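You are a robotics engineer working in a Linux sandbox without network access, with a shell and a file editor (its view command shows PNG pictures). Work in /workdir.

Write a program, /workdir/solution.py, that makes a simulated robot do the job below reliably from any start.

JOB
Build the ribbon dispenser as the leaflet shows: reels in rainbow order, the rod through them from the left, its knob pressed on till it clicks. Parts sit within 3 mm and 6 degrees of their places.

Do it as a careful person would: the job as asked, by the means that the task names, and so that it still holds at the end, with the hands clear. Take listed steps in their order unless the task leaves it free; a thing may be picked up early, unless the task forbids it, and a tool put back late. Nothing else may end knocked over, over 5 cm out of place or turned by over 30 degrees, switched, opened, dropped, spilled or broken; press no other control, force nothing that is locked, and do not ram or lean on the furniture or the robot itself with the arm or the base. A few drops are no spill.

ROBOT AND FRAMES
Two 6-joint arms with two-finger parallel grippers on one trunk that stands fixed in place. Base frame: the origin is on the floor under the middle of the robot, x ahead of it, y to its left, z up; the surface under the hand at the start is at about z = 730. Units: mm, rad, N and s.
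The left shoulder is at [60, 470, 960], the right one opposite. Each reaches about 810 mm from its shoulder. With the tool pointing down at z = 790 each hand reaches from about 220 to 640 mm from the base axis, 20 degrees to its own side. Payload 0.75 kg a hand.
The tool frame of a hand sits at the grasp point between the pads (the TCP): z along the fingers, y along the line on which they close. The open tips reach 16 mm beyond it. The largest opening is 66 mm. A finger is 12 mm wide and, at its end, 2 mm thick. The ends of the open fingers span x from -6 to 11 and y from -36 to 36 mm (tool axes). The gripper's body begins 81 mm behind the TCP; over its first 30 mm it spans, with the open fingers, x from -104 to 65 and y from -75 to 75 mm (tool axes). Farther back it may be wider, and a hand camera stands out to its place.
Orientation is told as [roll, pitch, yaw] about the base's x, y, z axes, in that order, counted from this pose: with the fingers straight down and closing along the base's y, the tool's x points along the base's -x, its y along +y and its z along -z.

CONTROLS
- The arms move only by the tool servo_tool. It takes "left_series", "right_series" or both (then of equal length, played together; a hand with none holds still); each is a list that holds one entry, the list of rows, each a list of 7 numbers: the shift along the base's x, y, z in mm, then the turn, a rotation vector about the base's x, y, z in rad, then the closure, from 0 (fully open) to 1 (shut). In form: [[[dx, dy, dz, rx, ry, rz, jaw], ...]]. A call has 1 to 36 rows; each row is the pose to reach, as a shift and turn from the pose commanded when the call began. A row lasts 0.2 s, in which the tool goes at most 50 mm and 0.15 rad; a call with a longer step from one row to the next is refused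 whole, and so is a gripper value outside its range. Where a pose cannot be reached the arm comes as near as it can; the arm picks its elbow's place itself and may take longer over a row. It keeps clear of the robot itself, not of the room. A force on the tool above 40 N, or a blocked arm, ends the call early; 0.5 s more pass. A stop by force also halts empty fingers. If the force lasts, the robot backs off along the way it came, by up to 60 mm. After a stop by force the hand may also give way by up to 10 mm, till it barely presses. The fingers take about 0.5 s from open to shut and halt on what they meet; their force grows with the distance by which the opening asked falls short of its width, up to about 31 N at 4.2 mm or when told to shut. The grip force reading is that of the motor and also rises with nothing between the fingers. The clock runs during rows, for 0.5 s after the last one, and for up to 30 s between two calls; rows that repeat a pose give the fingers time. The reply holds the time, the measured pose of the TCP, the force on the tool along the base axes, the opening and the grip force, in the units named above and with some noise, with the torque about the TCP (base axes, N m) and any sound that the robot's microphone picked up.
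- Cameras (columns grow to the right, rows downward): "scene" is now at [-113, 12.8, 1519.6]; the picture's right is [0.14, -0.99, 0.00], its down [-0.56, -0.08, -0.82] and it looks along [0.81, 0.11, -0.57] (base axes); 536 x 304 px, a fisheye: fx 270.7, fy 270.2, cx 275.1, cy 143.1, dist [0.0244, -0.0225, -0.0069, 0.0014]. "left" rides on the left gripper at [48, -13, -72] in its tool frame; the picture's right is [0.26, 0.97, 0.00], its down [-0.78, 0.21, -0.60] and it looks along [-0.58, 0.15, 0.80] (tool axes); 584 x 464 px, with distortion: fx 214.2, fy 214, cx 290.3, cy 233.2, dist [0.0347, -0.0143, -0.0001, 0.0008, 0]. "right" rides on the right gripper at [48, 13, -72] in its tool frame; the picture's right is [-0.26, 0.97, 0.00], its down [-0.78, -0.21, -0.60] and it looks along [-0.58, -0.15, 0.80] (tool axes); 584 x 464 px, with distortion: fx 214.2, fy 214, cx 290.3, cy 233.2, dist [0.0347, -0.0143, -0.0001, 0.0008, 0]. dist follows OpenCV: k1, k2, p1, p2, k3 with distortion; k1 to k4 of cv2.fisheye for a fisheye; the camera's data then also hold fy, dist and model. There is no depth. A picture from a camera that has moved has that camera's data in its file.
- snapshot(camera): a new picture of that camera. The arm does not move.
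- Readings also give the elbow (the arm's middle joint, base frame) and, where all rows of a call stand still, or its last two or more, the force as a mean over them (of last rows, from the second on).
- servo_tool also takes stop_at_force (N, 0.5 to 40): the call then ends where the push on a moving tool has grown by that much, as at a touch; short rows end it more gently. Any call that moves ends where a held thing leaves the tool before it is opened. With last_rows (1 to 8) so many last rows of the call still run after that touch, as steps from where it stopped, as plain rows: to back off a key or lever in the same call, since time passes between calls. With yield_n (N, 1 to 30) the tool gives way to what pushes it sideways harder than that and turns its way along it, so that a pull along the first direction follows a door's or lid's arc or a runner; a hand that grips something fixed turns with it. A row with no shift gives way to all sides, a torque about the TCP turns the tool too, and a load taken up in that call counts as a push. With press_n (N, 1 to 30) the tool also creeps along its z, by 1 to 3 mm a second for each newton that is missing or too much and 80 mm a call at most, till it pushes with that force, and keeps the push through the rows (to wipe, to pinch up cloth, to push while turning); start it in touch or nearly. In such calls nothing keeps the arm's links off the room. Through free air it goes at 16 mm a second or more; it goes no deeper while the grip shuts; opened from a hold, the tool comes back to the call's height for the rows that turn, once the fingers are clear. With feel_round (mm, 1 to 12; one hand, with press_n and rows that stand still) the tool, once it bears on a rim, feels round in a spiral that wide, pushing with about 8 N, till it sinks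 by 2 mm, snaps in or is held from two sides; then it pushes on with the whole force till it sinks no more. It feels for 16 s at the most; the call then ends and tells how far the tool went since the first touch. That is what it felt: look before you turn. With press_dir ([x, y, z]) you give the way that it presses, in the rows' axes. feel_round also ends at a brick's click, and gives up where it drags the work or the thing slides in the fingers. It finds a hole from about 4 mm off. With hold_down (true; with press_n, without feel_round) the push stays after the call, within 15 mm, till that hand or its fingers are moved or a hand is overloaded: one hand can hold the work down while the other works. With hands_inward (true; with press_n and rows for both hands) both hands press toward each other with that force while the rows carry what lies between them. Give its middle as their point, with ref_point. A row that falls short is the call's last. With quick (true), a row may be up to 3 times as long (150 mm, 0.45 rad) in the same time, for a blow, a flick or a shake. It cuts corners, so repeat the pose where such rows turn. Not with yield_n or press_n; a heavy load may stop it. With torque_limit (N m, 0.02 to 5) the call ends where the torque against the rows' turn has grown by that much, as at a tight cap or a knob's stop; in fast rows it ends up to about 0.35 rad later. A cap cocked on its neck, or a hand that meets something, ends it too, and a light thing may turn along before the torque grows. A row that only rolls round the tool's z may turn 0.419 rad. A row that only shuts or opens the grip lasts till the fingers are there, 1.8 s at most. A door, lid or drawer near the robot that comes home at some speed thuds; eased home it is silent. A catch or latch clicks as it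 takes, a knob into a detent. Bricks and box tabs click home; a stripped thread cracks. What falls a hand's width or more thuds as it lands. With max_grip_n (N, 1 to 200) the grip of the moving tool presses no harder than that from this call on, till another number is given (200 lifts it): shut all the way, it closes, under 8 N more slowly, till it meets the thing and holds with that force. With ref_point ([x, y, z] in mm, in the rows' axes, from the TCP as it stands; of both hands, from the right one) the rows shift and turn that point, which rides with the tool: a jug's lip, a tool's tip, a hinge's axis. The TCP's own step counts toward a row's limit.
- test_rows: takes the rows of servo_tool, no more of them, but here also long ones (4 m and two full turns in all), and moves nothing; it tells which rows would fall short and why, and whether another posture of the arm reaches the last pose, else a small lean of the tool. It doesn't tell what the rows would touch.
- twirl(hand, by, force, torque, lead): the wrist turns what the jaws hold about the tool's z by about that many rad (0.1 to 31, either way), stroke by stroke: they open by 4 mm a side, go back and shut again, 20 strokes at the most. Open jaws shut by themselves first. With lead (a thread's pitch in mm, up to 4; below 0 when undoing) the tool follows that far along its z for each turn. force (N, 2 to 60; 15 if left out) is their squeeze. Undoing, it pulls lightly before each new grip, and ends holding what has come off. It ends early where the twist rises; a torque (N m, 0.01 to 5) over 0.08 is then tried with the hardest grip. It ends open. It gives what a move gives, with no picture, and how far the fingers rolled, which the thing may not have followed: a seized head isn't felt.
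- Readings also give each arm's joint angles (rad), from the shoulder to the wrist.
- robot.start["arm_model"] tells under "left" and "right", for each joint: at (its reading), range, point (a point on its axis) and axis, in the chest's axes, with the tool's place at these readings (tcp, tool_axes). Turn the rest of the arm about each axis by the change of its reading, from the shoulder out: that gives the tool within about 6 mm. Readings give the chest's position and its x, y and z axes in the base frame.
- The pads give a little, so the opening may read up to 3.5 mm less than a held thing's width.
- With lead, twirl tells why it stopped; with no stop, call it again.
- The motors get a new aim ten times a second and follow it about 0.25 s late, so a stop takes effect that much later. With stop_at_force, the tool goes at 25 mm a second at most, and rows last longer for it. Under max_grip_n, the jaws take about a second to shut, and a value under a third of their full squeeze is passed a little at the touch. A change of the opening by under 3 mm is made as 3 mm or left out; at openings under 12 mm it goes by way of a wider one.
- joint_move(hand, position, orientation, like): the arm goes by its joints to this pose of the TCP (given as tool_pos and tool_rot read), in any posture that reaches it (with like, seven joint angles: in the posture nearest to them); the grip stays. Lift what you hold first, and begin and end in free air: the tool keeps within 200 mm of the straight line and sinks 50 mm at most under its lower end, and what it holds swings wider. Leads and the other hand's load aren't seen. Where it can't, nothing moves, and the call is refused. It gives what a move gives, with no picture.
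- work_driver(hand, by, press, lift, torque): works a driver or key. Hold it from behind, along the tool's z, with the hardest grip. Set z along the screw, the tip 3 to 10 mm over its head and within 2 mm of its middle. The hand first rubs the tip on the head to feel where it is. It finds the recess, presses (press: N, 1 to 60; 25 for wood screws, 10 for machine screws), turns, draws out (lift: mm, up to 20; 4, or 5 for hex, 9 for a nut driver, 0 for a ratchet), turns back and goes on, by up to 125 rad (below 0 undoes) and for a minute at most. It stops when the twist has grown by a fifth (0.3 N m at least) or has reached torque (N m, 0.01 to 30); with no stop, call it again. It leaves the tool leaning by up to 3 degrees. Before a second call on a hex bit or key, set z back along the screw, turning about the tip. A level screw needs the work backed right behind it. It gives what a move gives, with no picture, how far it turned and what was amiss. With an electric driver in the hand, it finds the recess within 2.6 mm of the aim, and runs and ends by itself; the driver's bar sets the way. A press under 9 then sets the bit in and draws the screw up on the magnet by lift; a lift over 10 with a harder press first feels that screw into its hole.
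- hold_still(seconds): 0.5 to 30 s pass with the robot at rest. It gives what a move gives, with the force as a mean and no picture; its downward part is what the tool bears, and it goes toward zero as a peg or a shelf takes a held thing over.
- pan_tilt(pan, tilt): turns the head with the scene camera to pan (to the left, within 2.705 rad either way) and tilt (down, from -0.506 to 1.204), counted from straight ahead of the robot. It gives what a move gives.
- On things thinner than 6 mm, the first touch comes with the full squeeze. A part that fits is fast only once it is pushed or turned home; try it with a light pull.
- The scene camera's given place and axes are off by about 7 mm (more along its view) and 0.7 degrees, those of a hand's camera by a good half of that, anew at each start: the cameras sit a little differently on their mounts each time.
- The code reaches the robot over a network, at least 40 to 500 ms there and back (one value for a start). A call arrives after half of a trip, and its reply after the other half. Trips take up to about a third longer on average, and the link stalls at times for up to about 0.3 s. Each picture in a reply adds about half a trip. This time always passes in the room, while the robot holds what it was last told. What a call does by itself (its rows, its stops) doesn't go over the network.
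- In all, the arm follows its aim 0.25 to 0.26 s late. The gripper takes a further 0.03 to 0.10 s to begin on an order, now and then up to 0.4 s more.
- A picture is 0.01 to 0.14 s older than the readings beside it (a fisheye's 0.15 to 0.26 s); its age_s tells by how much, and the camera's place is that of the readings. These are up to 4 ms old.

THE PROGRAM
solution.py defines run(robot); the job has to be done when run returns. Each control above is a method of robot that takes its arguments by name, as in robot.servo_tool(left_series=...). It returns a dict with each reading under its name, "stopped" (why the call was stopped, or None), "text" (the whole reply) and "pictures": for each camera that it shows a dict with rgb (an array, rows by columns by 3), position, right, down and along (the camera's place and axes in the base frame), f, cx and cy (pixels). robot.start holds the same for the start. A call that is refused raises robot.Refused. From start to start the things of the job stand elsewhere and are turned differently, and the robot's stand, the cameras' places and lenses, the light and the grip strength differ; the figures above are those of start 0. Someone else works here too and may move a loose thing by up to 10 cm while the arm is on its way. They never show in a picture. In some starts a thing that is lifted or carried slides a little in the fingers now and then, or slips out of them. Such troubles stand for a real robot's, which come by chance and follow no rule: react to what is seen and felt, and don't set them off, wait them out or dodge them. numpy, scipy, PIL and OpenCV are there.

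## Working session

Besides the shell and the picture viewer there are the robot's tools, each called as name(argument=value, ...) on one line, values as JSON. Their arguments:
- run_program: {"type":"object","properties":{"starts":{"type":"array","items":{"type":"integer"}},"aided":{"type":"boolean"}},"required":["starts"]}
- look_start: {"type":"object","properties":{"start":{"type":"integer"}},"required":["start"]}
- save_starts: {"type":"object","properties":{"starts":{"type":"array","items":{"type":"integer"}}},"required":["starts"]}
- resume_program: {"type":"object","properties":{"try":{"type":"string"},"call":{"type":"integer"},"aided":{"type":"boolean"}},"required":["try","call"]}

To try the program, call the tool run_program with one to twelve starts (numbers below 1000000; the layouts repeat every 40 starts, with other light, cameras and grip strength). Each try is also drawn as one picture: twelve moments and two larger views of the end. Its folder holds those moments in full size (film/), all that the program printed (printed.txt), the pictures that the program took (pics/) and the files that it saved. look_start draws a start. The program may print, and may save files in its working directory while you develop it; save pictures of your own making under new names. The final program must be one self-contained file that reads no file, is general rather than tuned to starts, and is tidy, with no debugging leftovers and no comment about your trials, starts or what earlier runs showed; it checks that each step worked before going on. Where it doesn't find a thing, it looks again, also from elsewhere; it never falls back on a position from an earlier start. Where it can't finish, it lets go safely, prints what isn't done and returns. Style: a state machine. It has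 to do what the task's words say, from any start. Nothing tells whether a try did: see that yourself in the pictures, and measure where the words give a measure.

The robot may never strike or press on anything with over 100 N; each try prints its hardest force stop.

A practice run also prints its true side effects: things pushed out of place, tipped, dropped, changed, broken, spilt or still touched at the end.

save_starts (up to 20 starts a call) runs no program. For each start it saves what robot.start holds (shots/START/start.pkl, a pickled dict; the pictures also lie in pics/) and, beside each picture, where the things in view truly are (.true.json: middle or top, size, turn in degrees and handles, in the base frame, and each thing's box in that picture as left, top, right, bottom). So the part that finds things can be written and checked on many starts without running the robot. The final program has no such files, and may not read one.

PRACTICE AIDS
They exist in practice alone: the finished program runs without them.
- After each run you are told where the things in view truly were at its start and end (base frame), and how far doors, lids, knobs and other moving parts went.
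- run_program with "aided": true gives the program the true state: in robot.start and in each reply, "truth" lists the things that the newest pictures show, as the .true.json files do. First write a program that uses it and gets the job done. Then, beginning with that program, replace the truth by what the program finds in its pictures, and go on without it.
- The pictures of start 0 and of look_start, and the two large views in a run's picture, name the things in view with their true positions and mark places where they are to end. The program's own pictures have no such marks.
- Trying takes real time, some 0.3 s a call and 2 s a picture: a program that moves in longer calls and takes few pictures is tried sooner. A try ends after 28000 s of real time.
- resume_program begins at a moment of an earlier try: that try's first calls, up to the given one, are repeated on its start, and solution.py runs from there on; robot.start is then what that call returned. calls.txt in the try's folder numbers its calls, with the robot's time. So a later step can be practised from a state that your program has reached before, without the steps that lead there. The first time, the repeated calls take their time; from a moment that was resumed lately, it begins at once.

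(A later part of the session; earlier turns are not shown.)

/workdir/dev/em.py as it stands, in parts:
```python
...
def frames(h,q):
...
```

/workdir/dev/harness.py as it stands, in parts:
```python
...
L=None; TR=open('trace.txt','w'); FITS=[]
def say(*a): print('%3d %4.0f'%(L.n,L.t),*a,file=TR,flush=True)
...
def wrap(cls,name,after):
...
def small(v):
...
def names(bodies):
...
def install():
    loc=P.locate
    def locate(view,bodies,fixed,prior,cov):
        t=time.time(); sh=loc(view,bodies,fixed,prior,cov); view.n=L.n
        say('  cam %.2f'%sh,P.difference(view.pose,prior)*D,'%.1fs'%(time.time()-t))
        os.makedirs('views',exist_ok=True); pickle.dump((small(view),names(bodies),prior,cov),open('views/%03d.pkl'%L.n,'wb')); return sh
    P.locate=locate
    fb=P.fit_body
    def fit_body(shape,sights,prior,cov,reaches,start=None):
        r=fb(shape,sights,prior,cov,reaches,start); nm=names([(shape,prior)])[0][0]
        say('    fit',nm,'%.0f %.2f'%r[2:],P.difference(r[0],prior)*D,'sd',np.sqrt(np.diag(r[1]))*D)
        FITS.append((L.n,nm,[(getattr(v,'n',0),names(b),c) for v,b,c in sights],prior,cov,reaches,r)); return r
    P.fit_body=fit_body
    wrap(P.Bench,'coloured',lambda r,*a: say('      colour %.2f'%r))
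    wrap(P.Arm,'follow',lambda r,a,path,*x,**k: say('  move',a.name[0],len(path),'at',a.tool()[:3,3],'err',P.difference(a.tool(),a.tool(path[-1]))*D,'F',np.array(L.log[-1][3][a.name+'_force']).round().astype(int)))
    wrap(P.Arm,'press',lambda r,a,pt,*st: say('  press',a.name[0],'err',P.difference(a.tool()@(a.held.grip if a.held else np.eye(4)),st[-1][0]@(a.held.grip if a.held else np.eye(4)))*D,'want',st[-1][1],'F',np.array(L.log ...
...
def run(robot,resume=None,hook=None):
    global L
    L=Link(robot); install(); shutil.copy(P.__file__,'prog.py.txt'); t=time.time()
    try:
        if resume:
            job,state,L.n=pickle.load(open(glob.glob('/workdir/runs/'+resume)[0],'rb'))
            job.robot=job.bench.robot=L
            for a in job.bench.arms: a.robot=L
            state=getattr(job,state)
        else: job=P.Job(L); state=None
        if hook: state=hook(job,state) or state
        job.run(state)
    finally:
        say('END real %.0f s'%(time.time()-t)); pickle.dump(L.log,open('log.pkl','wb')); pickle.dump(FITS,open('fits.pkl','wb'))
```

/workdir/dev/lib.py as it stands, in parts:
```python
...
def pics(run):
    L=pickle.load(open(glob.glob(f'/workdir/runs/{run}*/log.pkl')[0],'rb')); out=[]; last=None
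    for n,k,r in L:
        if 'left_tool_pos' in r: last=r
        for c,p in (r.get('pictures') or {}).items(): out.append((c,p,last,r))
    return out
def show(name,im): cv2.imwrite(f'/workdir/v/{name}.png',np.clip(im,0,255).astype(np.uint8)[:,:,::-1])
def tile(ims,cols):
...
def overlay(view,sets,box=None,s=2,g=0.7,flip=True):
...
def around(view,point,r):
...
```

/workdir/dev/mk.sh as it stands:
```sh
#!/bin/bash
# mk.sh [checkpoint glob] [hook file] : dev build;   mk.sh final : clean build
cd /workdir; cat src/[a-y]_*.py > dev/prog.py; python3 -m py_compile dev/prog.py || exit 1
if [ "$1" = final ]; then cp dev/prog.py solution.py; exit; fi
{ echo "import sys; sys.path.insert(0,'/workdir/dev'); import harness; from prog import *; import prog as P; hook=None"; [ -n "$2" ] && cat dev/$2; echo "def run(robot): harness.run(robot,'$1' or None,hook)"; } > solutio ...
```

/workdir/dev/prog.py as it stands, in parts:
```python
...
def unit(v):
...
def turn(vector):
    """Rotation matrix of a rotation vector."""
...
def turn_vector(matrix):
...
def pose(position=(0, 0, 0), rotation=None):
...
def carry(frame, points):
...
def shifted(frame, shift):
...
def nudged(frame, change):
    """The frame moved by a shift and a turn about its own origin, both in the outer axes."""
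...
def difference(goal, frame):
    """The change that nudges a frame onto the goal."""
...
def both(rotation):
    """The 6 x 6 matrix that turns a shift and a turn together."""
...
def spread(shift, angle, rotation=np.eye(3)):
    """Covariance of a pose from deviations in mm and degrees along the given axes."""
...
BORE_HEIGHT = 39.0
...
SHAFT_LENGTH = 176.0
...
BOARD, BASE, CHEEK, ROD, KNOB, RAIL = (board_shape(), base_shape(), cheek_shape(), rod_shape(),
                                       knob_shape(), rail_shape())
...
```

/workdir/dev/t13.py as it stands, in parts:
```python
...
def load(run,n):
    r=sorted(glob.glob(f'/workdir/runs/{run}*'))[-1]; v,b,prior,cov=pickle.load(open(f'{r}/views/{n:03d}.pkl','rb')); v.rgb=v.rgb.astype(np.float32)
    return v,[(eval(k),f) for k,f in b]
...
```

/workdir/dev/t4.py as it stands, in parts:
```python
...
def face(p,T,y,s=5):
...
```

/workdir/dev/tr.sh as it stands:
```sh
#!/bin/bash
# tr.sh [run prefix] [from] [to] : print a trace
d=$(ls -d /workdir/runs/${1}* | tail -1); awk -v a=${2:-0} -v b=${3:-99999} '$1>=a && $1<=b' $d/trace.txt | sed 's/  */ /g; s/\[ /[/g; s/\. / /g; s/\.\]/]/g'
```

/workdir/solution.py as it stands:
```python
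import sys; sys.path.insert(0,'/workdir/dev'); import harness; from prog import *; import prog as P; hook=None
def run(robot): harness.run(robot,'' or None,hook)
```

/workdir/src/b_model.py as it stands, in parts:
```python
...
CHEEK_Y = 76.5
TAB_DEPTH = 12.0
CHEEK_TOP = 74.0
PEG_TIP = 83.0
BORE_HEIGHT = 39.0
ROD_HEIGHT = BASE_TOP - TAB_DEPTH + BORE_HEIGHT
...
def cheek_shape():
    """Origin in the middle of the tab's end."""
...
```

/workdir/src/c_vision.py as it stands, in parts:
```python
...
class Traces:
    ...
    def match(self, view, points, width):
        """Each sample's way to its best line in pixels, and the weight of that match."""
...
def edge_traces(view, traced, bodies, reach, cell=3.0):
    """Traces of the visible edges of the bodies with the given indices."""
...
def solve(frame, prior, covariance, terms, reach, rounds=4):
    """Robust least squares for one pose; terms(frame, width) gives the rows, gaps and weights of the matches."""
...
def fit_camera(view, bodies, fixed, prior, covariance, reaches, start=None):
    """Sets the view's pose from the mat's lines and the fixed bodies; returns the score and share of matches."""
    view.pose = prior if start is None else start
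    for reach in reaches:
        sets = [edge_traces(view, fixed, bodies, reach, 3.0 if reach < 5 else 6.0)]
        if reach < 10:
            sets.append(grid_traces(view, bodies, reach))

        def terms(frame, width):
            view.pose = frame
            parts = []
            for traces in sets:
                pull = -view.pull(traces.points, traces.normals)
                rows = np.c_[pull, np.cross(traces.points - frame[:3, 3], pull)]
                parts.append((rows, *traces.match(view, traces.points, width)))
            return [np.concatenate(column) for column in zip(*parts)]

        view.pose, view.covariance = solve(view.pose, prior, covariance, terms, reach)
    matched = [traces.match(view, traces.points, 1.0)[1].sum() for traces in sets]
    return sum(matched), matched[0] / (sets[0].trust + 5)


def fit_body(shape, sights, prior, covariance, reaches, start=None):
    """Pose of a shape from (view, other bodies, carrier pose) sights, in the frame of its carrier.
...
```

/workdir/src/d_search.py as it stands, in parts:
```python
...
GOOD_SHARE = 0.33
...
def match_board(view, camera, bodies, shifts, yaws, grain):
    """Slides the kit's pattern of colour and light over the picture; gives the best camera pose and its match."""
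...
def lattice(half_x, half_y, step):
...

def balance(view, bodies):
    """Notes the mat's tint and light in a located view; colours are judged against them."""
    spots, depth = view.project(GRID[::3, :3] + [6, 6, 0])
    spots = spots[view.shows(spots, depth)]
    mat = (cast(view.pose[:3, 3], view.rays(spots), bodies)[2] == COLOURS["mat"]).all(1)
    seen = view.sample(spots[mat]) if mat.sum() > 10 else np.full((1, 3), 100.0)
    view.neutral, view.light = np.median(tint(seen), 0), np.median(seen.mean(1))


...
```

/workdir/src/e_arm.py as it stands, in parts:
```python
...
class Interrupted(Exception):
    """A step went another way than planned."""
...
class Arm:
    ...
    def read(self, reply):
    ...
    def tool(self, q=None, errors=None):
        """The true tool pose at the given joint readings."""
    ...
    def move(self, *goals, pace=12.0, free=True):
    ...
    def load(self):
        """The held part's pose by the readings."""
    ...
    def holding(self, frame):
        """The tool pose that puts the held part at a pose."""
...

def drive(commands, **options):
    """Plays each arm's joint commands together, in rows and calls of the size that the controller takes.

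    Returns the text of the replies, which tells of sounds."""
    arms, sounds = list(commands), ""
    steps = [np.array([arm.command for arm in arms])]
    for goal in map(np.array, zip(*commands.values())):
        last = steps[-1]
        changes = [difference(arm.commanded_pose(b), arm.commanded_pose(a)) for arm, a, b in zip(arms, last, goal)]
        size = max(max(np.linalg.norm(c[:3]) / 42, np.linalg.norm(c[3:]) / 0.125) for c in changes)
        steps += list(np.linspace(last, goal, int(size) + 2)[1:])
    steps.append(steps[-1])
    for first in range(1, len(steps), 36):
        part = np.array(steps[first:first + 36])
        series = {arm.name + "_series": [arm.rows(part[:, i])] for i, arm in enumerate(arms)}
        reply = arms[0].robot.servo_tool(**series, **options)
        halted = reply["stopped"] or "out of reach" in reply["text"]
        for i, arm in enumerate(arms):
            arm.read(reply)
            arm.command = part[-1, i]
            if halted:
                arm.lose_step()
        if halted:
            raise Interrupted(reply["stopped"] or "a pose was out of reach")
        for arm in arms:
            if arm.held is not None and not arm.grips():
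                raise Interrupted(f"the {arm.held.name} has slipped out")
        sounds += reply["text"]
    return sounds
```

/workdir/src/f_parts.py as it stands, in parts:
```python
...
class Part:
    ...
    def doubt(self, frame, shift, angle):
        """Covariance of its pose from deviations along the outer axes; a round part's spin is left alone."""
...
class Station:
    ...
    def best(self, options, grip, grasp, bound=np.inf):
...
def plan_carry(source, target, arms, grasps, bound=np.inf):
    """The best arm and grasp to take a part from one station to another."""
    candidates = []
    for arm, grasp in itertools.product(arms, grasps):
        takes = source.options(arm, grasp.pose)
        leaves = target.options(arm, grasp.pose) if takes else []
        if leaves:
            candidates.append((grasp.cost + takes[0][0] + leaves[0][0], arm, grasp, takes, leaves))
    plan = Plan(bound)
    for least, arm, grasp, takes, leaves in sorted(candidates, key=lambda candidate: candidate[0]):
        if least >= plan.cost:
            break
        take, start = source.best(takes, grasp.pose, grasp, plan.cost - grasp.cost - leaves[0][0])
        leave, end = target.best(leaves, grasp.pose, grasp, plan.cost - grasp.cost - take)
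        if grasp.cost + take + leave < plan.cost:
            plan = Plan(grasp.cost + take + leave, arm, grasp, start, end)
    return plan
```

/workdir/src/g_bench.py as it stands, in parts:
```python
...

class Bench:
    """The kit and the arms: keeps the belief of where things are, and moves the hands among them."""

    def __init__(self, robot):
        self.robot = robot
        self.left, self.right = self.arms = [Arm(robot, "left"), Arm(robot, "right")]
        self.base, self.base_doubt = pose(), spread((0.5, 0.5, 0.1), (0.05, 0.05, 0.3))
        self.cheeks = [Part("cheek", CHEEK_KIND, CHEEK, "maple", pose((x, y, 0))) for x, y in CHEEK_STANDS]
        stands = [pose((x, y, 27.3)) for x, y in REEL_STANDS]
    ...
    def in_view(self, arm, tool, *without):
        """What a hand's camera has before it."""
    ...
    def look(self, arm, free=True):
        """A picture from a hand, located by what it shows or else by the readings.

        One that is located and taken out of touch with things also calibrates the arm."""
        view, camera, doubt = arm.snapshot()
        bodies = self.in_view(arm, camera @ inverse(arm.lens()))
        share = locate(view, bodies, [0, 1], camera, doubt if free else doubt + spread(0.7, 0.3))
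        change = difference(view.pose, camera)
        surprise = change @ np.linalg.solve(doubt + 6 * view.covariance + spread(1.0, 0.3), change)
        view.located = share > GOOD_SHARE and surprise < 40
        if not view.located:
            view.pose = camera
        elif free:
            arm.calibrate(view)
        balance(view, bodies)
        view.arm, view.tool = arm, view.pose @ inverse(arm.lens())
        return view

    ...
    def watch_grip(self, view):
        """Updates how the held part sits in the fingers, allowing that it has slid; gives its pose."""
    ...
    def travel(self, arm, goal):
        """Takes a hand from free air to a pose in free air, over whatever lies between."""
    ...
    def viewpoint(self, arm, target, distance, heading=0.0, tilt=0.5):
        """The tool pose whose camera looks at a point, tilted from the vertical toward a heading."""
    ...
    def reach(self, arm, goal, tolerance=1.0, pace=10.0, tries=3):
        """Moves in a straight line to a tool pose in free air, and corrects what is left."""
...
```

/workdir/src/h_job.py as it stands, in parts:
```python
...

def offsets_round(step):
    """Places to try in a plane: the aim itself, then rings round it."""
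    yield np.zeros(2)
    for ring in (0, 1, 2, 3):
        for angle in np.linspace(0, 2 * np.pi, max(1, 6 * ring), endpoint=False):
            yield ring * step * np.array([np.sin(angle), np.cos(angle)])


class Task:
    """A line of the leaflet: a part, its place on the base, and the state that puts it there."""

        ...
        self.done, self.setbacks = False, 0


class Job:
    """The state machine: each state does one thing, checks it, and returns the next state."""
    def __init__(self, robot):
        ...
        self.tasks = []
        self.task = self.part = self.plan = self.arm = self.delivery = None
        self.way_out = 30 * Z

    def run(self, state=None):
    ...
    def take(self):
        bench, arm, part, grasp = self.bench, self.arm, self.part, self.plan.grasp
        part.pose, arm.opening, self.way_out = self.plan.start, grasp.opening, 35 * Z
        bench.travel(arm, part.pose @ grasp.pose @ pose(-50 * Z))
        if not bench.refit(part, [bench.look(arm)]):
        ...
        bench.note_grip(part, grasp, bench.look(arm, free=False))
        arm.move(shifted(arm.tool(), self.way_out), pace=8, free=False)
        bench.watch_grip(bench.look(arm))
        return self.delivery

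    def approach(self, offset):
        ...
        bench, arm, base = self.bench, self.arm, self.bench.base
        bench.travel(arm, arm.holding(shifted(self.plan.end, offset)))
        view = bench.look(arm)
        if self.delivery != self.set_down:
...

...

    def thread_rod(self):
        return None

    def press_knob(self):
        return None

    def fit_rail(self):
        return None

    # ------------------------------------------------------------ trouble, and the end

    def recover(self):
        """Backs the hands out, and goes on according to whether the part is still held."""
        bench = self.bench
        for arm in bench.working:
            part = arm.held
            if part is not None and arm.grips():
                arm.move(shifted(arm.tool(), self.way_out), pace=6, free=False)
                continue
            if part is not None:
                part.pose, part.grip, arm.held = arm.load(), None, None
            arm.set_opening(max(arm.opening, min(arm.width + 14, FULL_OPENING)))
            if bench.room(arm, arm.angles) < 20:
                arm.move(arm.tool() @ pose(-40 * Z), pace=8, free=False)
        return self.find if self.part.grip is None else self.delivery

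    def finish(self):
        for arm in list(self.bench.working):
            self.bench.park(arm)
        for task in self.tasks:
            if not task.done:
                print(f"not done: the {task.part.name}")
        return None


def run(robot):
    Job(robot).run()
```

```bash
cd /workdir; dev/tr.sh 018 210 | sed 's/ sd .*//' | cut -c1-170 | tail -24; ls runs/018*/ck | tail -3; python3 -c "
import cv2; a=cv2.imread('runs/018_start0/film.png'); cv2.imwrite('v/a.png',a[600:])"
```

```text
211 460 fit REELS["purple"] 92 0.55 [-0.6 -0.3 0.6 0.2 0 0.3]
211 460 colour 0.72
211 460 STATE choose purple reel
211 460 STATE prepare rod
211 460 plan left 0.8 take [-1 -3 -9] cam [-0 9 -3] leave [1 -3 -9] cam [0 9 -3] [-0.1 82.2 42.9] tcp [0 10.7 7.5] 0.2s
211 460 STATE take rod
213 473 move r 52 at [-170.6 -359.2 253.8] err [0.9 0.6 -0.3 0.2 -0.3 0.1] F [3 1 1]
214 480 move l 33 at [-89.5 374.9 70.6] err [-0.6 1.1 -0.4 0.2 0 0.1] F [-3 0 1]
215 480 cam 0.52 [-0.5 2.1 0.3 0.1 -0.1 0.1] 0.2s
215 480 fit ROD 93 0.79 [0 0.3 -0.1 0 -0 0 ]
215 480 colour 0.83
216 483 move l 7 at [-95 357.2 24.4] err [-0 0.1 0.1 0.1 -0 -0 ] F [0 1 2]
217 483 cam 0.43 [-0.6 1.1 0.8 0.1 0 -0 ] 0.1s
217 483 fit ROD 70 0.76 [-0.1 0.3 -0 -0 -0 -0.1]
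217 483 colour 0.63
218 485 jaw l 0 20.7
219 485 cam 0.45 [-0.3 0.6 0.5 0.1 0 -0.1] 0.2s
219 485 fit ROD 46 0.68 [-0.1 -0.2 0.1 0.1 0 0.3]
220 487 move l 7 at [-95.6 357.7 58.9] err [-1.2 0.8 -0.9 0.3 0.5 0.3] F [0 0 -3]
221 487 cam 0.44 [0.5 0.6 -0.1 -0 -0 -0.1] 0.1s
221 487 fit ROD 61 0.68 [0.1 -0.1 -0.3 -0 0.1 -0.1]
221 487 fit ROD 61 0.68 [0.3 -0.2 -0.5 -0.1 0.2 -0.1]
221 487 STATE thread_rod rod
221 487 END real 449 s
211_prepare.pkl
211_take.pkl
221_thread_rod.pkl
```

View /workdir/v/a.png

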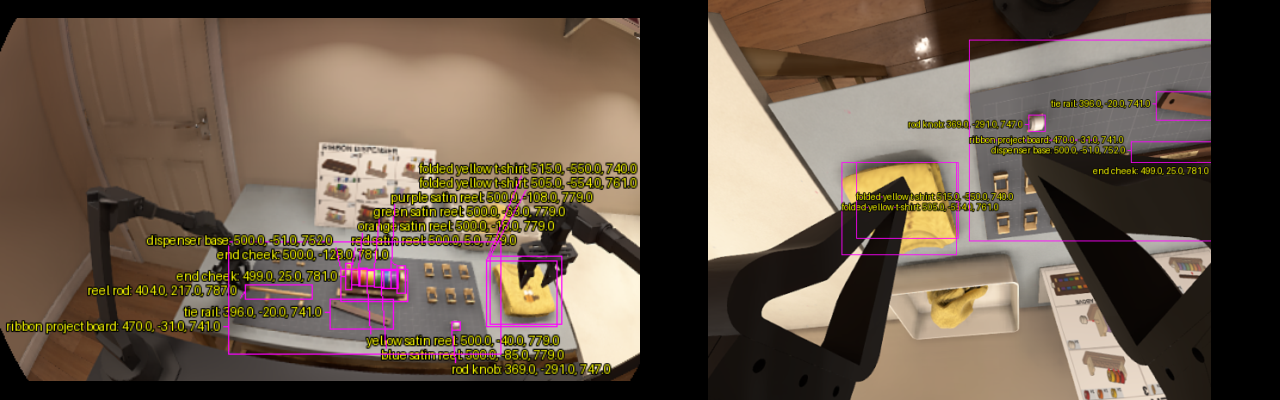

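```bash
cd /workdir; python3 - <<'E'
def sub(p,a,b,n=1):
    s=open(p).read(); assert a in s,(p,a); open(p,'w').write(s.replace(a,b)) 
sub('src/f_parts.py','''        leave, end = target.best(leaves, grasp.pose, grasp, plan.cost - grasp.cost - take)
''','''        if start is None:
            continue
        leave, end = target.best(leaves, grasp.pose, grasp, plan.cost - grasp.cost - take)
''')
sub('src/h_job.py','''    def thread_rod(self):
        return None
''','''    def thread_rod(self):
        """Aims the tip at the left bore, pushes the rod through the reels, and feels for the right bore."""
        bench, arm = self.bench, self.arm
        end = self.approach((SHAFT_LENGTH + 14) * Y)
        self.way_out = 6 * Y
        near, far = (cheek.pose[:3, 3] + BORE_HEIGHT * Z for cheek in sorted(bench.cheeks, key=lambda cheek: -cheek.pose[1, 3]))

        def aimed(depth, miss=(0, 0), through=(0, 0)):
            """The tool pose with the tip so deep beyond the left cheek's face, aimed beside each bore by some mm."""
            first, second = near + np.insert(through, 1, 0), far + np.insert(miss, 1, 0)
            axis = unit(first - second)
            frame = pose(first + (SHAFT_LENGTH + 5 - depth) * axis, turn(np.cross(end[:3, 1], axis)) @ end[:3, :3])
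            return arm.holding(frame)

        def lag(depth):
            return depth - (near[1] + 5 + SHAFT_LENGTH - arm.load()[1, 3])

        for through in offsets_round(1.5):
            bench.reach(arm, aimed(-4, through, through), 1.0, 5)
            bench.watch_grip(bench.look(arm))
            arm.move(aimed(-3, through, through), aimed(10, through, through), pace=4, free=False)
            print('lag', lag(10))
            if lag(10) < 4.5:
                break
        else:
            raise Interrupted("the rod does not find the left bore")
        for depth in (32, 55, 77, 100, 122, 149):
            arm.move(aimed(depth), pace=6, free=False)
            print('lag', lag(depth))
        bench.watch_grip(bench.look(arm, free=False))
        for miss in offsets_round(2.0):
            arm.move(aimed(149, miss), aimed(163, miss), pace=4, free=False)
            print('lag', lag(163))
            if lag(163) < 4.5:
                break
        else:
            raise Interrupted("the rod does not find the right bore")
        arm.move(aimed(SHAFT_LENGTH - 1), pace=4, free=False)
        print('lag', lag(SHAFT_LENGTH - 1))
        return self.release
''')
E
cat > dev/k4.py <<'E'
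def hook(job,state):
    import numpy as np
    b=job.bench; say=harness.say; D=harness.D
    ap=P.Job.approach
    def approach(s,off):
        end=ap(s,off); arm=s.arm; part=s.part
        if part is b.rod:
            b.travel(b.right,b.viewpoint(b.right,(0,130,43),170,0.3,1.1)); v=b.look(b.right); fr=arm.load()
            f=P.fit_body(ROD,[(v,b.in_view(b.right,v.tool,part),pose())],fr,part.doubt(fr,(.3,3,1),(3,3,.2)),(8,5,3,2))[0]
            say('TIP own',carry(fr,(0,-176,0)),'obs',carry(f,(0,-176,0)))
            for c in b.cheeks: say(c.pose[:3,3],turn_vector(c.pose[:3,:3])*57.3)
        return end
    P.Job.approach=approach
    P.Job.press_knob.__name__='press_knob'
E
dev/mk.sh '018*/ck/221_*' k4.py
```

```text
(no output)
```

resume_program(try="018_start0", call=221)

```text
start 0: the program ran to its end; ended at 988 s after 207 calls; force stops 0; side effects: rd rod is still touched; picture: runs/019_start0/film.png
truly, at the start (base frame, mm): end cheek middle [575.0, 260.0, 777.0], turned -90.0 degrees; end cheek middle [575.0, 180.0, 777.0], turned -90.0 degrees; red satin reel middle [575.0, -290.0, 763.0], turned 9.0 degrees; orange satin reel middle [475.0, -350.0, 763.0], turned 10.0 degrees; yellow satin reel middle [475.0, -230.0, 763.0], turned 15.0 degrees; green satin reel middle [575.0, -230.0, 763.0], turned 11.0 degrees; blue satin reel middle [475.0, -290.0, 763.0], turned 12.0 degrees; purple satin reel middle [575.0, -350.0, 763.0], turned 7.0 degrees; reel rod middle [404.0, 217.0, 753.0], turned 0.0 degrees; tie rail middle [396.0, -19.0, 741.0], turned 73.0 degrees; rod knob middle [371.0, -290.0, 747.0], turned 180.0 degrees; ribbon project board middle [470.0, -30.0, 741.0], turned -90.0 degrees; dispenser base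 middle [500.0, -50.0, 752.0], turned -90.0 degrees; folded yellow t-shirt middle [505.0, -554.0, 761.0], turned -89.0 degrees; folded yellow t-shirt middle [515.0, -550.0, 740.0], turned -91.0 degrees
truly, at the end (base frame, mm): end cheek middle [501.0, 43.0, 822.0], turned -91.0 degrees; end cheek middle [507.0, -179.0, 781.0], turned -90.0 degrees; red satin reel middle [501.0, 29.0, 817.0], turned 80.0 degrees; orange satin reel middle [500.0, 11.0, 817.0], turned 0.0 degrees; yellow satin reel middle [506.0, -92.0, 779.0], turned 2.0 degrees; green satin reel middle [506.0, -115.0, 779.0], turned 180.0 degrees; blue satin reel middle [506.0, -137.0, 779.0], turned 180.0 degrees; purple satin reel middle [506.0, -159.0, 779.0], turned 0.0 degrees; reel rod middle [500.0, 21.0, 820.0], turned 0.0 degrees; tie rail middle [402.0, -71.0, 741.0], turned 73.0 degrees; ribbon project board middle [476.0, -82.0, 741.0], turned -90.0 degrees; dispenser base middle [507.0, -103.0, 752.0], turned -90.0 degrees; dispenser leaflet middle [857.0, -41.0, 863.0], turned -88.0 degrees
lag 1.647492920527327
lag 0.9057287563179273
lag 1.1194912358319584
lag 2.017211636989032
lag 1.4554698832458826
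lag 3.9291555906110034
lag 3.8186564224043877
lag 9.377015430876384
lag 10.510432014261085
lag 8.194260962163213
lag 10.205517552354848
lag 12.386962964118709
lag 12.227564214905527
lag 9.804632565211989
lag 9.948976267157718
lag 7.612253859475629
lag 8.154283289317249
lag 10.811238806760429
lag 11.912547208275669
lag 14.20128620808083
lag 13.822342353881623
lag 14.342840287448098
lag 13.593351328814435
lag 11.899102710358079
lag 9.824083766467737
lag 10.23784149181239
lag 10.212284189853449
lag 11.282316872983472
lag 9.847167733249705
lag 10.233692376736684
lag 10.306421983355335
lag 13.825428805704803
lag 14.811999476224344
lag 15.881234666932698
lag 17.906661018505417
lag 17.33247762934377
lag 16.05556088285178
lag 15.054034479453662
lag 14.32602061745854
lag 13.12778282449483
lag 12.836586513861846
lag 11.85374718806628
lag 11.917728707315803
lag 11.864320115608166
lag 12.700679837107401
the rod does not find the right bore
lag 10.46837737487192
lag 10.400093549206304
lag 6.7024643284783565
lag 8.110021222314828
lag 7.584076256169169
lag 8.495424560402427
the rod is not seen as it was held
lag 3.9285546494471077
lag 1.6189252902842668
lag 3.244242526582326
lag 12.552801913610608
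lag 21.465357657798762
lag 23.20995793196468
a pose was out of reach
a pose was out of reach
a pose was out of reach
lag -4.280186786900003
lag -4.298970865153194
lag -4.496279195923023
lag -5.5511625356938055
lag 5.285864339107718
lag 6.567722968473504
a pose was out of reach
lag -4.415137302046389
lag -3.5218156539576455
lag -2.2461564027823897
lag -3.3674274571423837
lag -2.1913526353976636
lag 0.35768263294386315
a pose was out of reach
lag -2.6480791645473403
lag -2.741785358225343
lag -2.9271898049054528
lag -1.4532180212253536
lag -1.2155770714788616
lag 6.380775144669514
a pose was out of reach
a pose was out of reach
a pose was out of reach
lag -2.3833987038708813
lag -2.7906611712151346
lag -1.3580841603270244
lag -1.9185779513740897
lag 0.4237512502750178
lag 4.7771571856641515
a pose was out of reach
a pose was out of reach
stopped in row 7 (left hand): the arm was blocked (hand on the other arm); the commanded pose is now the measured one
not done: the rod
not done: the knob
not done: the tie rail
```

```bash
cd /workdir; dev/tr.sh 019 | grep -v -e ' cam 0.[4-9]' | cut -c1-170 | head -90
```

```text
221 0 STATE thread_rod rod
222 491 move l 11 at [-1 284.4 49.7] err [-0.2 0.8 -0.4 0.2 0 -0.1] F [-2 2 2]
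223 491 cam 0.33 [0.1 0.4 0 -0.1 -0.1 0.1] 3.2s
223 491 fit BASE 18 0.53 [-0.1 -0 -0 -0 0.3 0.1] sd [0.2 0.2 0.4 0.3 0.6 0.2]
223 491 fit ROD 64 0.74 [0.1 -0.1 -0.2 -0 0 -0 ] sd [0.3 0.1 0.5 0 0.2 0.1]
223 491 fit ROD 63 0.74 [0.3 -0.1 -0.4 -0 0 -0 ] sd [0.4 0.2 0.6 0.1 0.2 0.1]
225 507 move r 56 at [-73.9 120.9 77.3] err [0.1 -0.4 -0.5 0.3 0 -0.2] F [1 2 1]
226 507 fit ROD 88 0.86 [-0 -0.3 -0.1 0 -0 -0 ] sd [0.3 0.3 0.4 0.2 0 0.2]
226 507 TIP own [-0.7 97.2 42.2] obs [-0.8 96.8 42 ]
226 507 [-0.4 -75.9 4.5] [0.2 -0.1 -0.5]
226 507 [-0.2 76.3 3.8] [-0.1 0.3 -0 ]
227 509 move l 4 at [-1.8 273.3 48.2] err [-1.4 0.8 -0.6 0.2 0.1 0 ] F [-4 2 1]
228 510 move l 1 at [-1.8 273.2 47.7] err [-1.4 0.7 -1.1 0.2 0.2 0.1] F [-3 1 1]
229 511 move l 1 at [0.6 273 49.6] err [1 0.5 0.7 0 0 0.2] F [-1 1 0]
230 511 cam 0.33 [-0.1 0.4 -0.1 -0.1 -0.2 0.1] 2.9s
230 511 fit ROD 58 0.73 [0.1 -0.1 -0.1 0 0.1 0 ] sd [0.3 0.1 0.5 0 0.2 0.1]
230 511 fit ROD 56 0.73 [0.1 -0.1 -0.1 0 0.1 0 ] sd [0.4 0.2 0.6 0.1 0.3 0.2]
231 516 move l 6 at [-1.5 260 48 ] err [-1.1 1.6 -0.9 0.4 0.1 0.3] F [-4 1 0]
231 516 PRINT lag 1.647492920527327
232 518 move l 6 at [-1.7 237.3 48.1] err [-1.3 0.9 -0.9 0.2 0.3 0.1] F [-3 2 1]
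232 518 PRINT lag 0.9057287563179273
233 520 move l 6 at [-0.8 214.5 48.4] err [-0.4 1.1 -0.7 0.3 0.1 0.2] F [-4 1 0]
233 520 PRINT lag 1.1194912358319584
234 522 move l 6 at [-0.7 193.4 48 ] err [-0.3 2 -1.2 0.3 0.3 -0.1] F [-5 3 1]
234 522 PRINT lag 2.017211636989032
235 524 move l 6 at [-0.5 169.9 48.6] err [0 1.4 -0.8 0.2 0.1 -0.1] F [-3 3 0]
235 524 PRINT lag 1.4554698832458826
236 526 move l 6 at [1 150.3 48.7] err [1.5 3.9 -0.8 0.3 -0.2 0.1] F [-3 5 1]
236 526 PRINT lag 3.9291555906110034
237 529 move l 8 at [1 123.2 48.7] err [1.6 3.8 -0.9 0.4 -0.3 0.2] F [-5 5 1]
237 529 PRINT lag 3.8186564224043877
238 529 fit ROD 9 0.41 [0 0 -0.1 -0 0 -0 ] sd [0.5 0.2 0.6 0.1 0.3 0.3]
238 529 fit ROD 10 0.59 [-0.2 -0 -0 -0.1 -0.8 -0.3] sd [2.3 0.4 2.3 0.3 4.3 0.9]
239 532 move l 7 at [2.5 114.7 48.3] err [3.1 9.3 -1.3 0.6 0.2 -0.1] F [-8 6 3]
239 532 PRINT lag 9.377015430876384
240 534 move l 8 at [3.4 115.8 48.1] err [3.9 10.5 -1.4 0.5 0 0.2] F [-9 7 4]
240 534 PRINT lag 10.510432014261085
241 536 move l 8 at [2.5 113.6 48.4] err [3.1 8.2 -0.8 0.4 -0 -0 ] F [-8 6 4]
241 536 PRINT lag 8.194260962163213
242 539 move l 8 at [2.6 115.6 47.9] err [3.5 10.2 -1.5 0.2 -0.1 0.2] F [-8 6 4]
242 539 PRINT lag 10.205517552354848
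243 541 move l 7 at [4.2 117.7 49.2] err [5.1 12.3 -0.6 0.6 -0 0.1] F [-8 5 3]
243 541 PRINT lag 12.386962964118709
244 543 move l 7 at [3.8 117.5 48.7] err [4.3 12.2 -1.2 0.4 0.1 0.3] F [-8 6 3]
244 543 PRINT lag 12.227564214905527
245 546 move l 8 at [3.2 115.1 48.3] err [3.4 9.8 -1.4 0.1 0.4 0.4] F [-6 5 3]
245 546 PRINT lag 9.804632565211989
246 548 move l 7 at [1.8 115.3 47.3] err [2 9.9 -2.1 0.5 0 0.5] F [-6 5 2]
246 548 PRINT lag 9.948976267157718
247 550 move l 8 at [0.9 113.2 47.4] err [1.5 7.6 -1.4 0.2 -0.2 0.1] F [-5 4 1]
247 550 PRINT lag 7.612253859475629
248 553 move l 8 at [0.7 113.7 47.9] err [1.6 8.1 -1.1 0.1 -0 0.1] F [-5 4 1]
248 553 PRINT lag 8.154283289317249
249 555 move l 8 at [1.9 116.2 48.1] err [3.2 10.8 -1.1 0.6 0.1 0 ] F [-8 6 3]
249 555 PRINT lag 10.811238806760429
250 558 move l 7 at [1.7 117.3 48.1] err [3 11.9 -1.5 0.3 0 0.1] F [-8 6 4]
250 558 PRINT lag 11.912547208275669
251 560 move l 7 at [2.8 119.5 48.5] err [4 14.2 -1.5 0.3 0.2 0.2] F [-7 6 3]
251 560 PRINT lag 14.20128620808083
252 562 move l 7 at [2.5 119 48.3] err [3.5 13.8 -1.9 0.3 0.3 0.1] F [-8 6 3]
252 562 PRINT lag 13.822342353881623
253 564 move l 7 at [3.2 119.5 48.3] err [3.8 14.3 -2 0.2 0.2 0.3] F [-7 5 2]
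253 564 PRINT lag 14.342840287448098
254 567 move l 8 at [3.6 118.8 48.8] err [3.8 13.5 -1.5 0.5 0.1 0.3] F [-7 5 2]
254 567 PRINT lag 13.593351328814435
255 569 move l 8 at [2.5 117.2 48.3] err [2.4 11.9 -1.6 0.2 0.1 0.5] F [-5 4 1]
255 569 PRINT lag 11.899102710358079
256 572 move l 8 at [2 115.2 48.5] err [1.8 9.8 -1 0.2 -0.2 0.2] F [-4 4 1]
256 572 PRINT lag 9.824083766467737
257 574 move l 7 at [1 115.7 47.3] err [0.9 10.2 -1.9 0.2 0.2 0.2] F [-4 4 0]
257 574 PRINT lag 10.23784149181239
258 576 move l 7 at [1.4 115.8 47.6] err [1.6 10.2 -1.3 0.1 -0 0.1] F [-5 4 1]
258 576 PRINT lag 10.212284189853449
259 579 move l 8 at [1.5 116.9 47.6] err [2.1 11.3 -0.8 0.3 0.1 -0.2] F [-6 6 3]
259 579 PRINT lag 11.282316872983472
260 581 move l 7 at [0.5 115.4 47.5] err [1.5 9.8 -1 0.3 -0.1 0.1] F [-5 4 2]
260 581 PRINT lag 9.847167733249705
261 583 move l 7 at [-0.6 115.8 47.6] err [0.7 10.2 -1.1 0.1 0.2 0.1] F [-5 4 0]
261 583 PRINT lag 10.233692376736684
262 586 move l 7 at [0.7 115.8 48.2] err [2.3 10.3 -0.8 0.3 0.1 -0.2] F [-5 5 2]
262 586 PRINT lag 10.306421983355335
263 588 move l 7 at [0.6 119.2 47.1] err [2.3 13.8 -2.3 0.6 0.2 -0.1] F [-6 4 3]
263 588 PRINT lag 13.825428805704803
264 590 move l 7 at [1.4 120.1 48.1] err [3.1 14.8 -1.7 0.6 0.1 -0.2] F [-8 6 3]
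264 590 PRINT lag 14.811999476224344
265 592 move l 7 at [2.4 121.1 49 ] err [3.9 15.9 -1.2 0.3 -0.1 0 ] F [-7 5 3]
265 592 PRINT lag 15.881234666932698
266 594 move l 7 at [2.2 123 48.8] err [3.5 17.9 -1.6 0.5 0 0.2] F [-8 5 3]
266 594 PRINT lag 17.906661018505417
267 597 move l 7 at [4 122.4 49.6] err [4.9 17.3 -1.1 0.6 0 0.2] F [-8 6 3]
```

```bash
cd /workdir/dev; export OMP_NUM_THREADS=1 OPENBLAS_NUM_THREADS=1; cat > t14.py <<'E'
from lib import *
import lib,prog
def load(run,n):
    r=sorted(glob.glob(f'/workdir/runs/{run}*'))[-1]; v,b,prior,cov=pickle.load(open(f'{r}/views/{n:03d}.pkl','rb')); v.rgb=v.rgb.astype(np.float32)
    return v,[(eval(k),f) for k,f in b]
V=[load('018',n) for n in (110,115,119,131,134,138,148,152,156)]+[load('019',n) for n in (223,226,230)]
def idx(b): return [i for i,(s,f) in enumerate(b) if s is CHEEK and f[1,3]>50][0]
fr=V[0][1][idx(V[0][1])][1]
S=[(v,b[:idx(b)]+b[idx(b)+1:],pose()) for v,b in V]
for name,vals in (('BORE_HEIGHT',(37,38,38.5,39,39.5,40,41)),('CHEEK_TOP',(73,73.5,74,74.5,75)),('PEG_TIP',(82,83,84))):
    old=getattr(lib,name); out=[]
    for x in vals:
        setattr(lib,name,x); r=fit_body(lib.cheek_shape(),S,fr,spread((1,1,.3),(1,1,1)),(4,2,2)); out.append((x,round(float(r[2]),1),r[0][:3,3].round(1).tolist()))
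    setattr(lib,name,old); print(name,out)
ims=[]
for k in (2,5,10,11):
    v,b=V[k]; ims.append(overlay(v,[edge_traces(v,[idx(b),len(b)-1],b,2,2.0)],around(v,(0,80,48),55 if k<11 else 28),3 if k<11 else 6,.75))
show('a',tile(ims,4))
E
python3 t14.py
```

```text
BORE_HEIGHT [(37, 589.4, [-0.3, 76.3, 4.3]), (38, 591.3, [-0.3, 76.3, 4.3]), (38.5, 593.9, [-0.3, 76.3, 4.3]), (39, 594.5, [-0.3, 76.3, 4.3]), (39.5, 594.6, [-0.3, 76.3, 4.3]), (40, 593.2, [-0.3, 76.3, 4.3]), (41, 590.4, [-0.3, 76.3, 4.3])]
CHEEK_TOP [(73, 508.6, [-0.3, 76.1, 4.7]), (73.5, 578.3, [-0.3, 76.5, 4.6]), (74, 594.5, [-0.3, 76.3, 4.3]), (74.5, 595.8, [-0.3, 76.2, 3.8]), (75, 563.3, [-0.3, 76.3, 3.3])]
PEG_TIP [(82, 586.2, [-0.3, 76.3, 4.3]), (83, 594.5, [-0.3, 76.3, 4.3]), (84, 561.0, [-0.3, 76.4, 4.3])]
```

View /workdir/v/a.png

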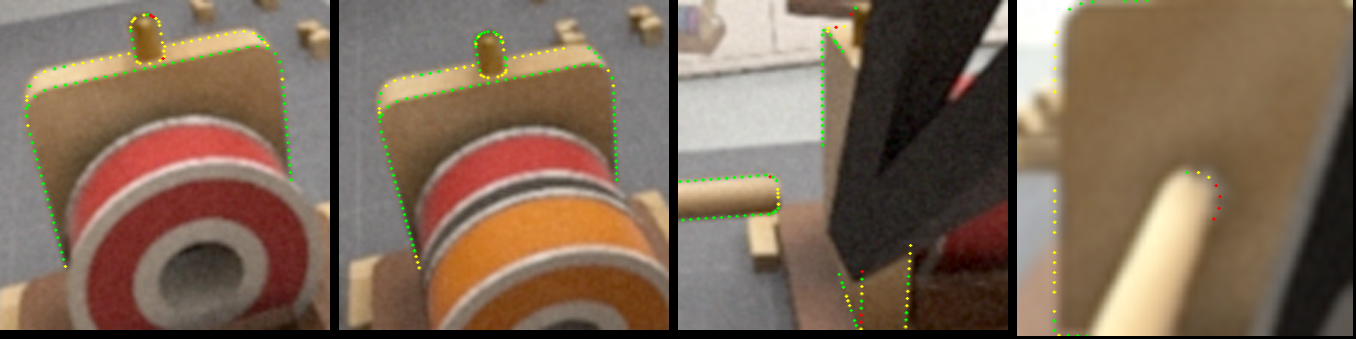

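```bash
cd /workdir; dev/tr.sh 019 276 345 | grep -e ' cam ' -e STATE -e move -e STOP | sed 's/ err.*\] F/ F/' | cut -c1-110 | head -64
```

```text
276 618 move l 7 at [1.6 118.3 47.3] F [-6 5 2]
276 618 STATE recover rod
278 620 move l 2 at [1.6 133.9 45.7] F [6 -4 -2]
278 620 STATE thread_rod rod
280 633 move r 59 at [-171.3 -358.8 254.4] F [4 0 0]
281 639 move l 24 at [2 296.2 50.7] F [0 0 4]
282 639 cam 0.25 [-0.3 0.6 0 -0.1 -0.1 0.1] 3.0s
284 655 move r 56 at [-74.5 120.6 74.7] F [-2 -4 0]
285 655 cam 0.47 [-0.4 0.1 -0.5 0.1 -0.1 -0 ] 0.1s
286 658 move l 7 at [2.7 287.1 48.3] F [-4 2 3]
287 660 move l 5 at [3.7 285.8 48.6] F [-4 2 3]
288 661 move l 4 at [1.6 280.7 48.4] F [-2 2 0]
289 661 cam 0.22 [-0.4 0.5 -0.2 -0.1 -0.1 0.1] 2.9s
290 667 move l 9 at [1.8 268.6 48.1] F [-4 2 1]
291 668 move l 2 at [0.7 279.4 48.2] F [5 -1 -3]
292 670 move l 3 at [1.3 280 47.5] F [-4 1 1]
293 671 move l 3 at [1.5 278.8 48 ] F [-1 0 1]
294 671 cam 0.22 [-0.4 0.8 -0 -0.2 -0.2 0.1] 2.9s
295 677 move l 8 at [1.1 268.5 47.9] F [-3 2 2]
296 678 move l 2 at [0.8 277.9 49.2] F [4 -2 -3]
297 679 move l 2 at [-0.3 278.7 48.1] F [-1 0 -2]
298 680 move l 2 at [-0.3 278.7 48.1] F [0 -1 -2]
299 680 cam 0.23 [-0.3 0.9 -0.2 -0.1 -0.2 0.1] 2.8s
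300 686 move l 8 at [0.5 264.8 48.7] F [-6 1 1]
301 688 move l 3 at [0.4 276 48.3] F [5 -1 -3]
302 689 move l 2 at [2.6 277.6 48.4] F [-2 1 1]
303 690 move l 2 at [2.5 277.9 48.4] F [-1 1 0]
304 690 cam 0.23 [-0 0.7 0.1 -0.1 -0.3 -0.2] 2.9s
305 696 move l 9 at [2.6 266.1 49.2] F [-4 2 1]
306 697 move l 2 at [3.1 275 49.3] F [4 -3 -2]
307 698 move l 2 at [2.7 275.6 48.4] F [-3 0 2]
308 700 move l 2 at [3.3 275.8 48.9] F [-1 0 0]
309 700 cam 0.22 [-0.4 0.4 -0.1 -0.1 -0.2 0.1] 2.8s
310 705 move l 7 at [2.8 265.5 47.6] F [-4 3 2]
311 706 move l 3 at [0.4 274.2 47.8] F [6 -3 -2]
312 707 move l 1 at [0.9 273.8 47.4] F [1 -2 2]
313 708 move l 1 at [0.9 273.8 47.4] F [-2 0 1]
314 708 cam 0.22 [-0.3 0.9 0.1 -0.2 -0.2 0.1] 2.9s
315 714 move l 11 at [1.4 266.2 46.6] F [-3 3 2]
316 716 move l 2 at [-1.2 274.4 46.1] F [4 -2 -2]
317 717 move l 1 at [-0.9 276.2 46.2] F [0 -1 -3]
318 718 move l 2 at [1.6 275.9 48 ] F [5 -2 -4]
319 718 cam 0.24 [-0.3 0.7 -0.2 -0.1 -0.2 0 ] 2.8s
319 718 STATE recover rod
321 723 move l 2 at [1.1 284.2 45.9] F [4 -2 -3]
321 723 STATE thread_rod rod
323 737 move r 59 at [-170.7 -358.7 255 ] F [3 1 -1]
324 738 move l 2 at [1.1 286.3 48.1] F [3 -2 -3]
325 738 cam 0.23 [-0.2 0.5 -0.3 -0.2 -0.2 0 ] 2.9s
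327 754 move r 56 at [-74.9 121.8 75.9] F [-2 -5 1]
328 754 cam 0.47 [-0.4 0.5 0.1 0.1 -0.1 -0.1] 0.1s
329 756 move l 5 at [0.7 279.8 47.4] F [-4 3 1]
330 758 move l 3 at [0.4 278.8 47.3] F [-1 2 1]
331 759 move l 2 at [-0.9 276.1 47.5] F [-2 1 2]
332 759 cam 0.23 [-0.3 0.8 -0.4 -0.2 -0.2 0 ] 2.9s
333 765 move l 10 at [-0.8 262 49.1] F [-4 3 1]
334 767 move l 7 at [-3.6 237.7 47.6] F [-4 2 0]
335 769 move l 6 at [-2.9 216.3 48.8] F [-4 3 1]
336 771 move l 6 at [0.5 203.6 45.8] F [-5 7 1]
337 774 move l 9 at [5.5 189.4 44.9] F [-5 10 0]
338 777 move l 11 at [6 169.1 44 ] F [-6 9 1]
339 780 STATE recover rod
341 782 move l 2 at [5.6 150.5 40.9] F [6 -1 0]
341 782 STATE thread_rod rod
```

```bash
cd /workdir; cat > dev/ed.py <<'E'
def sub(p,a,b):
    p='/workdir/src/'+p if '/' not in p else p
    s=open(p).read(); assert s.count(a)==1,(p,s.count(a),a); open(p,'w').write(s.replace(a,b))
def span(p,a,b,new):
    p='/workdir/src/'+p if '/' not in p else p
    s=open(p).read(); i=s.index(a); j=s.index(b,i+1) if b else len(s); open(p,'w').write(s[:i]+new+s[j:])
E
cd dev; python3 - <<'E'
from ed import *
sub('b_model.py','BORE_HEIGHT = 39.0','BORE_HEIGHT = 39.4')
sub('c_vision.py','''returns the score and share of matches."""
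    view.pose = prior if''','''.

    Returns the score of the matches, and the shares of the edges and of the mat's lines that match."""
    view.pose = prior if''')
sub('c_vision.py','fixed bodies; .','fixed bodies.')
sub('c_vision.py','''    return sum(matched), matched[0] / (sets[0].trust + 5)''','''    return sum(matched), matched[0] / (sets[0].trust + 5), matched[1] / (len(sets[1].points) + 20)''')
span('d_search.py','def locate(','def balance(','''def image_doubt(view, camera, covariance):
    """How many pixels the kit may lie from where it is expected."""
    shift, angle = np.sqrt(np.trace(covariance[:3, :3])), np.sqrt(np.trace(covariance[3:, 3:]))
    return view.f * (shift / max(camera[2, 3], 80) + angle)


def track(view, bodies, prior, covariance):
    """Fits the view's pose from a close prior; tells whether it fits."""
    _, edges, lines = fit_camera(view, bodies, [0, 1], prior, 3 * covariance + spread(0.8, 0.25), (6, 3, 2))
    change = difference(view.pose, prior)
    surprise = change @ np.linalg.solve(covariance + 6 * view.covariance + spread(1.0, 0.3), change)
    return max(edges, lines) > 0.8 * GOOD_SHARE and surprise < 40


def locate(view, bodies, prior, covariance):
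    """Searches for the view's pose round a wide prior; tells whether it is found."""
    centre = prior
    if image_doubt(view, prior, covariance) > 15:
        centre = match_board(view, prior, bodies, lattice(48, 48, 8), np.radians([-6, -3, 0, 3, 6]), 12)[0]
        centre = match_board(view, centre, bodies, lattice(6, 6, 3), np.radians([-1.5, 0, 1.5]), 7)[0]
    draws, best = np.random.default_rng(0), (0, 0, prior, covariance)
    for attempt in range(14):
        change = draws.normal(size=6) * [3, 3, 3, 0.025, 0.025, 0.02] * (attempt > 0)
        change[:3] -= np.cross(change[3:], -centre[2, 3] * Z)
        score, share, _ = fit_camera(view, bodies, [0, 1], prior, 3 * covariance + spread(2, 0.8), (16, 11, 7, 4, 2),
                                     nudged(centre, change))
        again = np.abs(difference(view.pose, best[2])[:3]).max() < 1
        best = max(best, (score, share, view.pose, view.covariance), key=lambda result: result[0])
        if again and best[1] > GOOD_SHARE:
            break
    _, share, view.pose, view.covariance = best
    return share > GOOD_SHARE


''')
span('g_bench.py','        share = locate(','        if not view.located','''        doubt = doubt if free else doubt + spread(0.7, 0.3)
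        settled = image_doubt(view, camera, doubt) < 6
        view.located = settled and track(view, bodies, camera, doubt)
        if not view.located:
            view.located = locate(view, bodies, camera, doubt + settled * BOARD_SLIDE)
            if view.located and settled:
                for each in self.arms:
                    each.doubt[:6, :6] += BOARD_SLIDE
''')
sub('g_bench.py','''class Bench:''','''BOARD_SLIDE = spread((8, 8, 0), (0, 0, 1))


class Bench:''')
sub('e_arm.py','''def drive(commands''','''class Aim:
    """Leads a held part along a way into a narrow place, trimming out the sideways error that persists."""

    def __init__(self, arm, way, tip):
        self.arm, self.way, self.tip = arm, way, tip
        self.trim = np.zeros(6)

    def go(self, *frames):
        """Moves the part through poses; gives how far it falls short of the last, and how far its tip is beside it."""
        arm, across = self.arm, np.eye(3) - np.outer(self.way, self.way)
        arm.move(*(arm.holding(nudged(frame, self.trim)) for frame in frames), pace=5, free=False)
        error = difference(frames[-1], arm.load())
        short = error[:3] @ self.way
        if short < 3:
            limit = np.repeat([2.5, 0.02], 3)
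            self.trim = np.clip(self.trim + 0.6 * both(across) @ error, -limit, limit)
        return short, np.linalg.norm(across @ (carry(frames[-1], self.tip) - carry(arm.load(), self.tip)))

    def enter(self, mouths, depth, least):
        """Tries poses at an opening's mouth in turn, till a push to a depth takes the part in by the least depth."""
        for mouth in mouths:
            for _ in range(4):
                short, beside = self.go(shifted(mouth, -9 * self.way), shifted(mouth, -3.5 * self.way))
                if beside < 0.8:
                    break
            more = np.clip(short, 0, 4)
            if depth + more - self.go(shifted(mouth, (depth + more) * self.way))[0] > least:
                return
        raise Interrupted(f"the {self.arm.held.name} does not go in")


def drive(commands''')
span('h_job.py','def offsets_round','class Task','''def offsets_round(step, way):
    """Shifts to try across a way: none at first, then a ring of them."""
    first = unit(np.cross(way, X))
    angles = np.array([0, 3, 1.5, 4.5, 0.75, 3.75, 2.25, 5.25]) * np.pi / 3
    ring = step * (np.outer(np.cos(angles), first) + np.outer(np.sin(angles), np.cross(way, first)))
    return np.vstack([np.zeros((2, 3)), ring])


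''')
span('h_job.py','    def thread_rod','    def press_knob','''    def thread_rod(self):
        """Finds the left bore with the tip, pushes the rod through the reels, and finds the right bore."""
        bench, arm = self.bench, self.arm
        end = self.approach((SHAFT_LENGTH + 14) * Y)
        near, far = sorted((carry(cheek.pose, BORE_HEIGHT * Z) for cheek in bench.cheeks), key=lambda bore: -bore[1])

        def threaded(depth, beside=0.0):
            """The rod through the left bore, aimed at or beside the right one, its tip so far past the left cheek's face."""
            axis = unit(near - far - beside)
            return pose(near + (SHAFT_LENGTH + 5 - depth) * axis, turn(np.cross(end[:3, 1], axis)) @ end[:3, :3])

        aim = Aim(arm, -Y, -SHAFT_LENGTH * Y)
        aim.enter([shifted(threaded(0), shift) for shift in offsets_round(2.0, Y)], 10, 5.5)
        for depth in np.linspace(25, 2 * CHEEK_Y - 15, 8):
            if aim.go(threaded(depth))[0] > 8:
                raise Interrupted("the rod has met a reel")
        aim.enter([threaded(2 * CHEEK_Y, shift) for shift in offsets_round(2.2, Y)], 10, 5.5)
        for _ in range(3):
            more = arm.load()[1, 3] - threaded(SHAFT_LENGTH - 0.7)[1, 3]
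            if more > 0.7:
                aim.go(shifted(threaded(SHAFT_LENGTH - 0.7), -min(more / 4, 2) * Y))
        return self.release

''')
sub('h_job.py','''        bench.travel(arm, arm.holding(shifted(self.plan.end, offset)))
''','''        self.clear = arm.holding(shifted(self.plan.end, offset))
        bench.travel(arm, self.clear)
''')
sub('h_job.py','''        self.task = self.part = self.plan = self.arm = self.delivery = None
        self.way_out = 30 * Z
''','''        self.task = self.part = self.plan = self.arm = self.delivery = self.clear = None
''')
sub('h_job.py','''        part.pose, arm.opening, self.way_out = self.plan.start, grasp.opening, 35 * Z
''','''        part.pose, arm.opening = self.plan.start, grasp.opening
''')
sub('h_job.py','''        arm.move(shifted(arm.tool(), self.way_out), pace=8, free=False)
        bench.watch''','''        self.clear = shifted(arm.tool(), 35 * Z)
        arm.move(self.clear, pace=8, free=False)
        bench.watch''')
sub('h_job.py','''                arm.move(shifted(arm.tool(), self.way_out), pace=6, free=False)''','''                arm.move(self.clear, pace=8, free=False)''')
p='/workdir/dev/harness.py'
span(p,'    loc=P.locate','    fb=P.fit_body','''    fc=P.fit_camera; last=[None]
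    def fit_camera(*a,**k): last[0]=fc(*a,**k); return last[0]
    P.fit_camera=fit_camera
    def logged(name):
        loc=getattr(P,name)
        def locate(view,bodies,prior,cov):
            t=time.time(); ok=loc(view,bodies,prior,cov); view.n=L.n
            say('  cam' if ok and name=='track' else '  CAM '+name+(' ok' if ok else ' FAILED'),'%.2f %.2f'%last[0][1:],P.difference(view.pose,prior)*D,'%.1fs'%(time.time()-t))
            os.makedirs('views',exist_ok=True); pickle.dump((small(view),names(bodies),prior,cov),open('views/%03d.pkl'%L.n,'wb')); return ok
        setattr(P,name,locate)
    logged('track'); logged('locate')
    wrap(P.Aim,'go',lambda r,a,*f: say('    aim short %.1f beside %.1f'%r,'trim',a.trim*D))
''')
sub(p,"        if hook: state=hook(job,state) or state\n","        if hook: state=hook(job,state) or state\n        P.MOST_SETBACKS=int(getattr(job,'most',P.MOST_SETBACKS))\n")
E
cd ..; cat > dev/k5.py <<'E'
def hook(job,state):
    job.most=0
E
dev/mk.sh '018*/ck/221_*' k5.py
```

```text
(no output)
```

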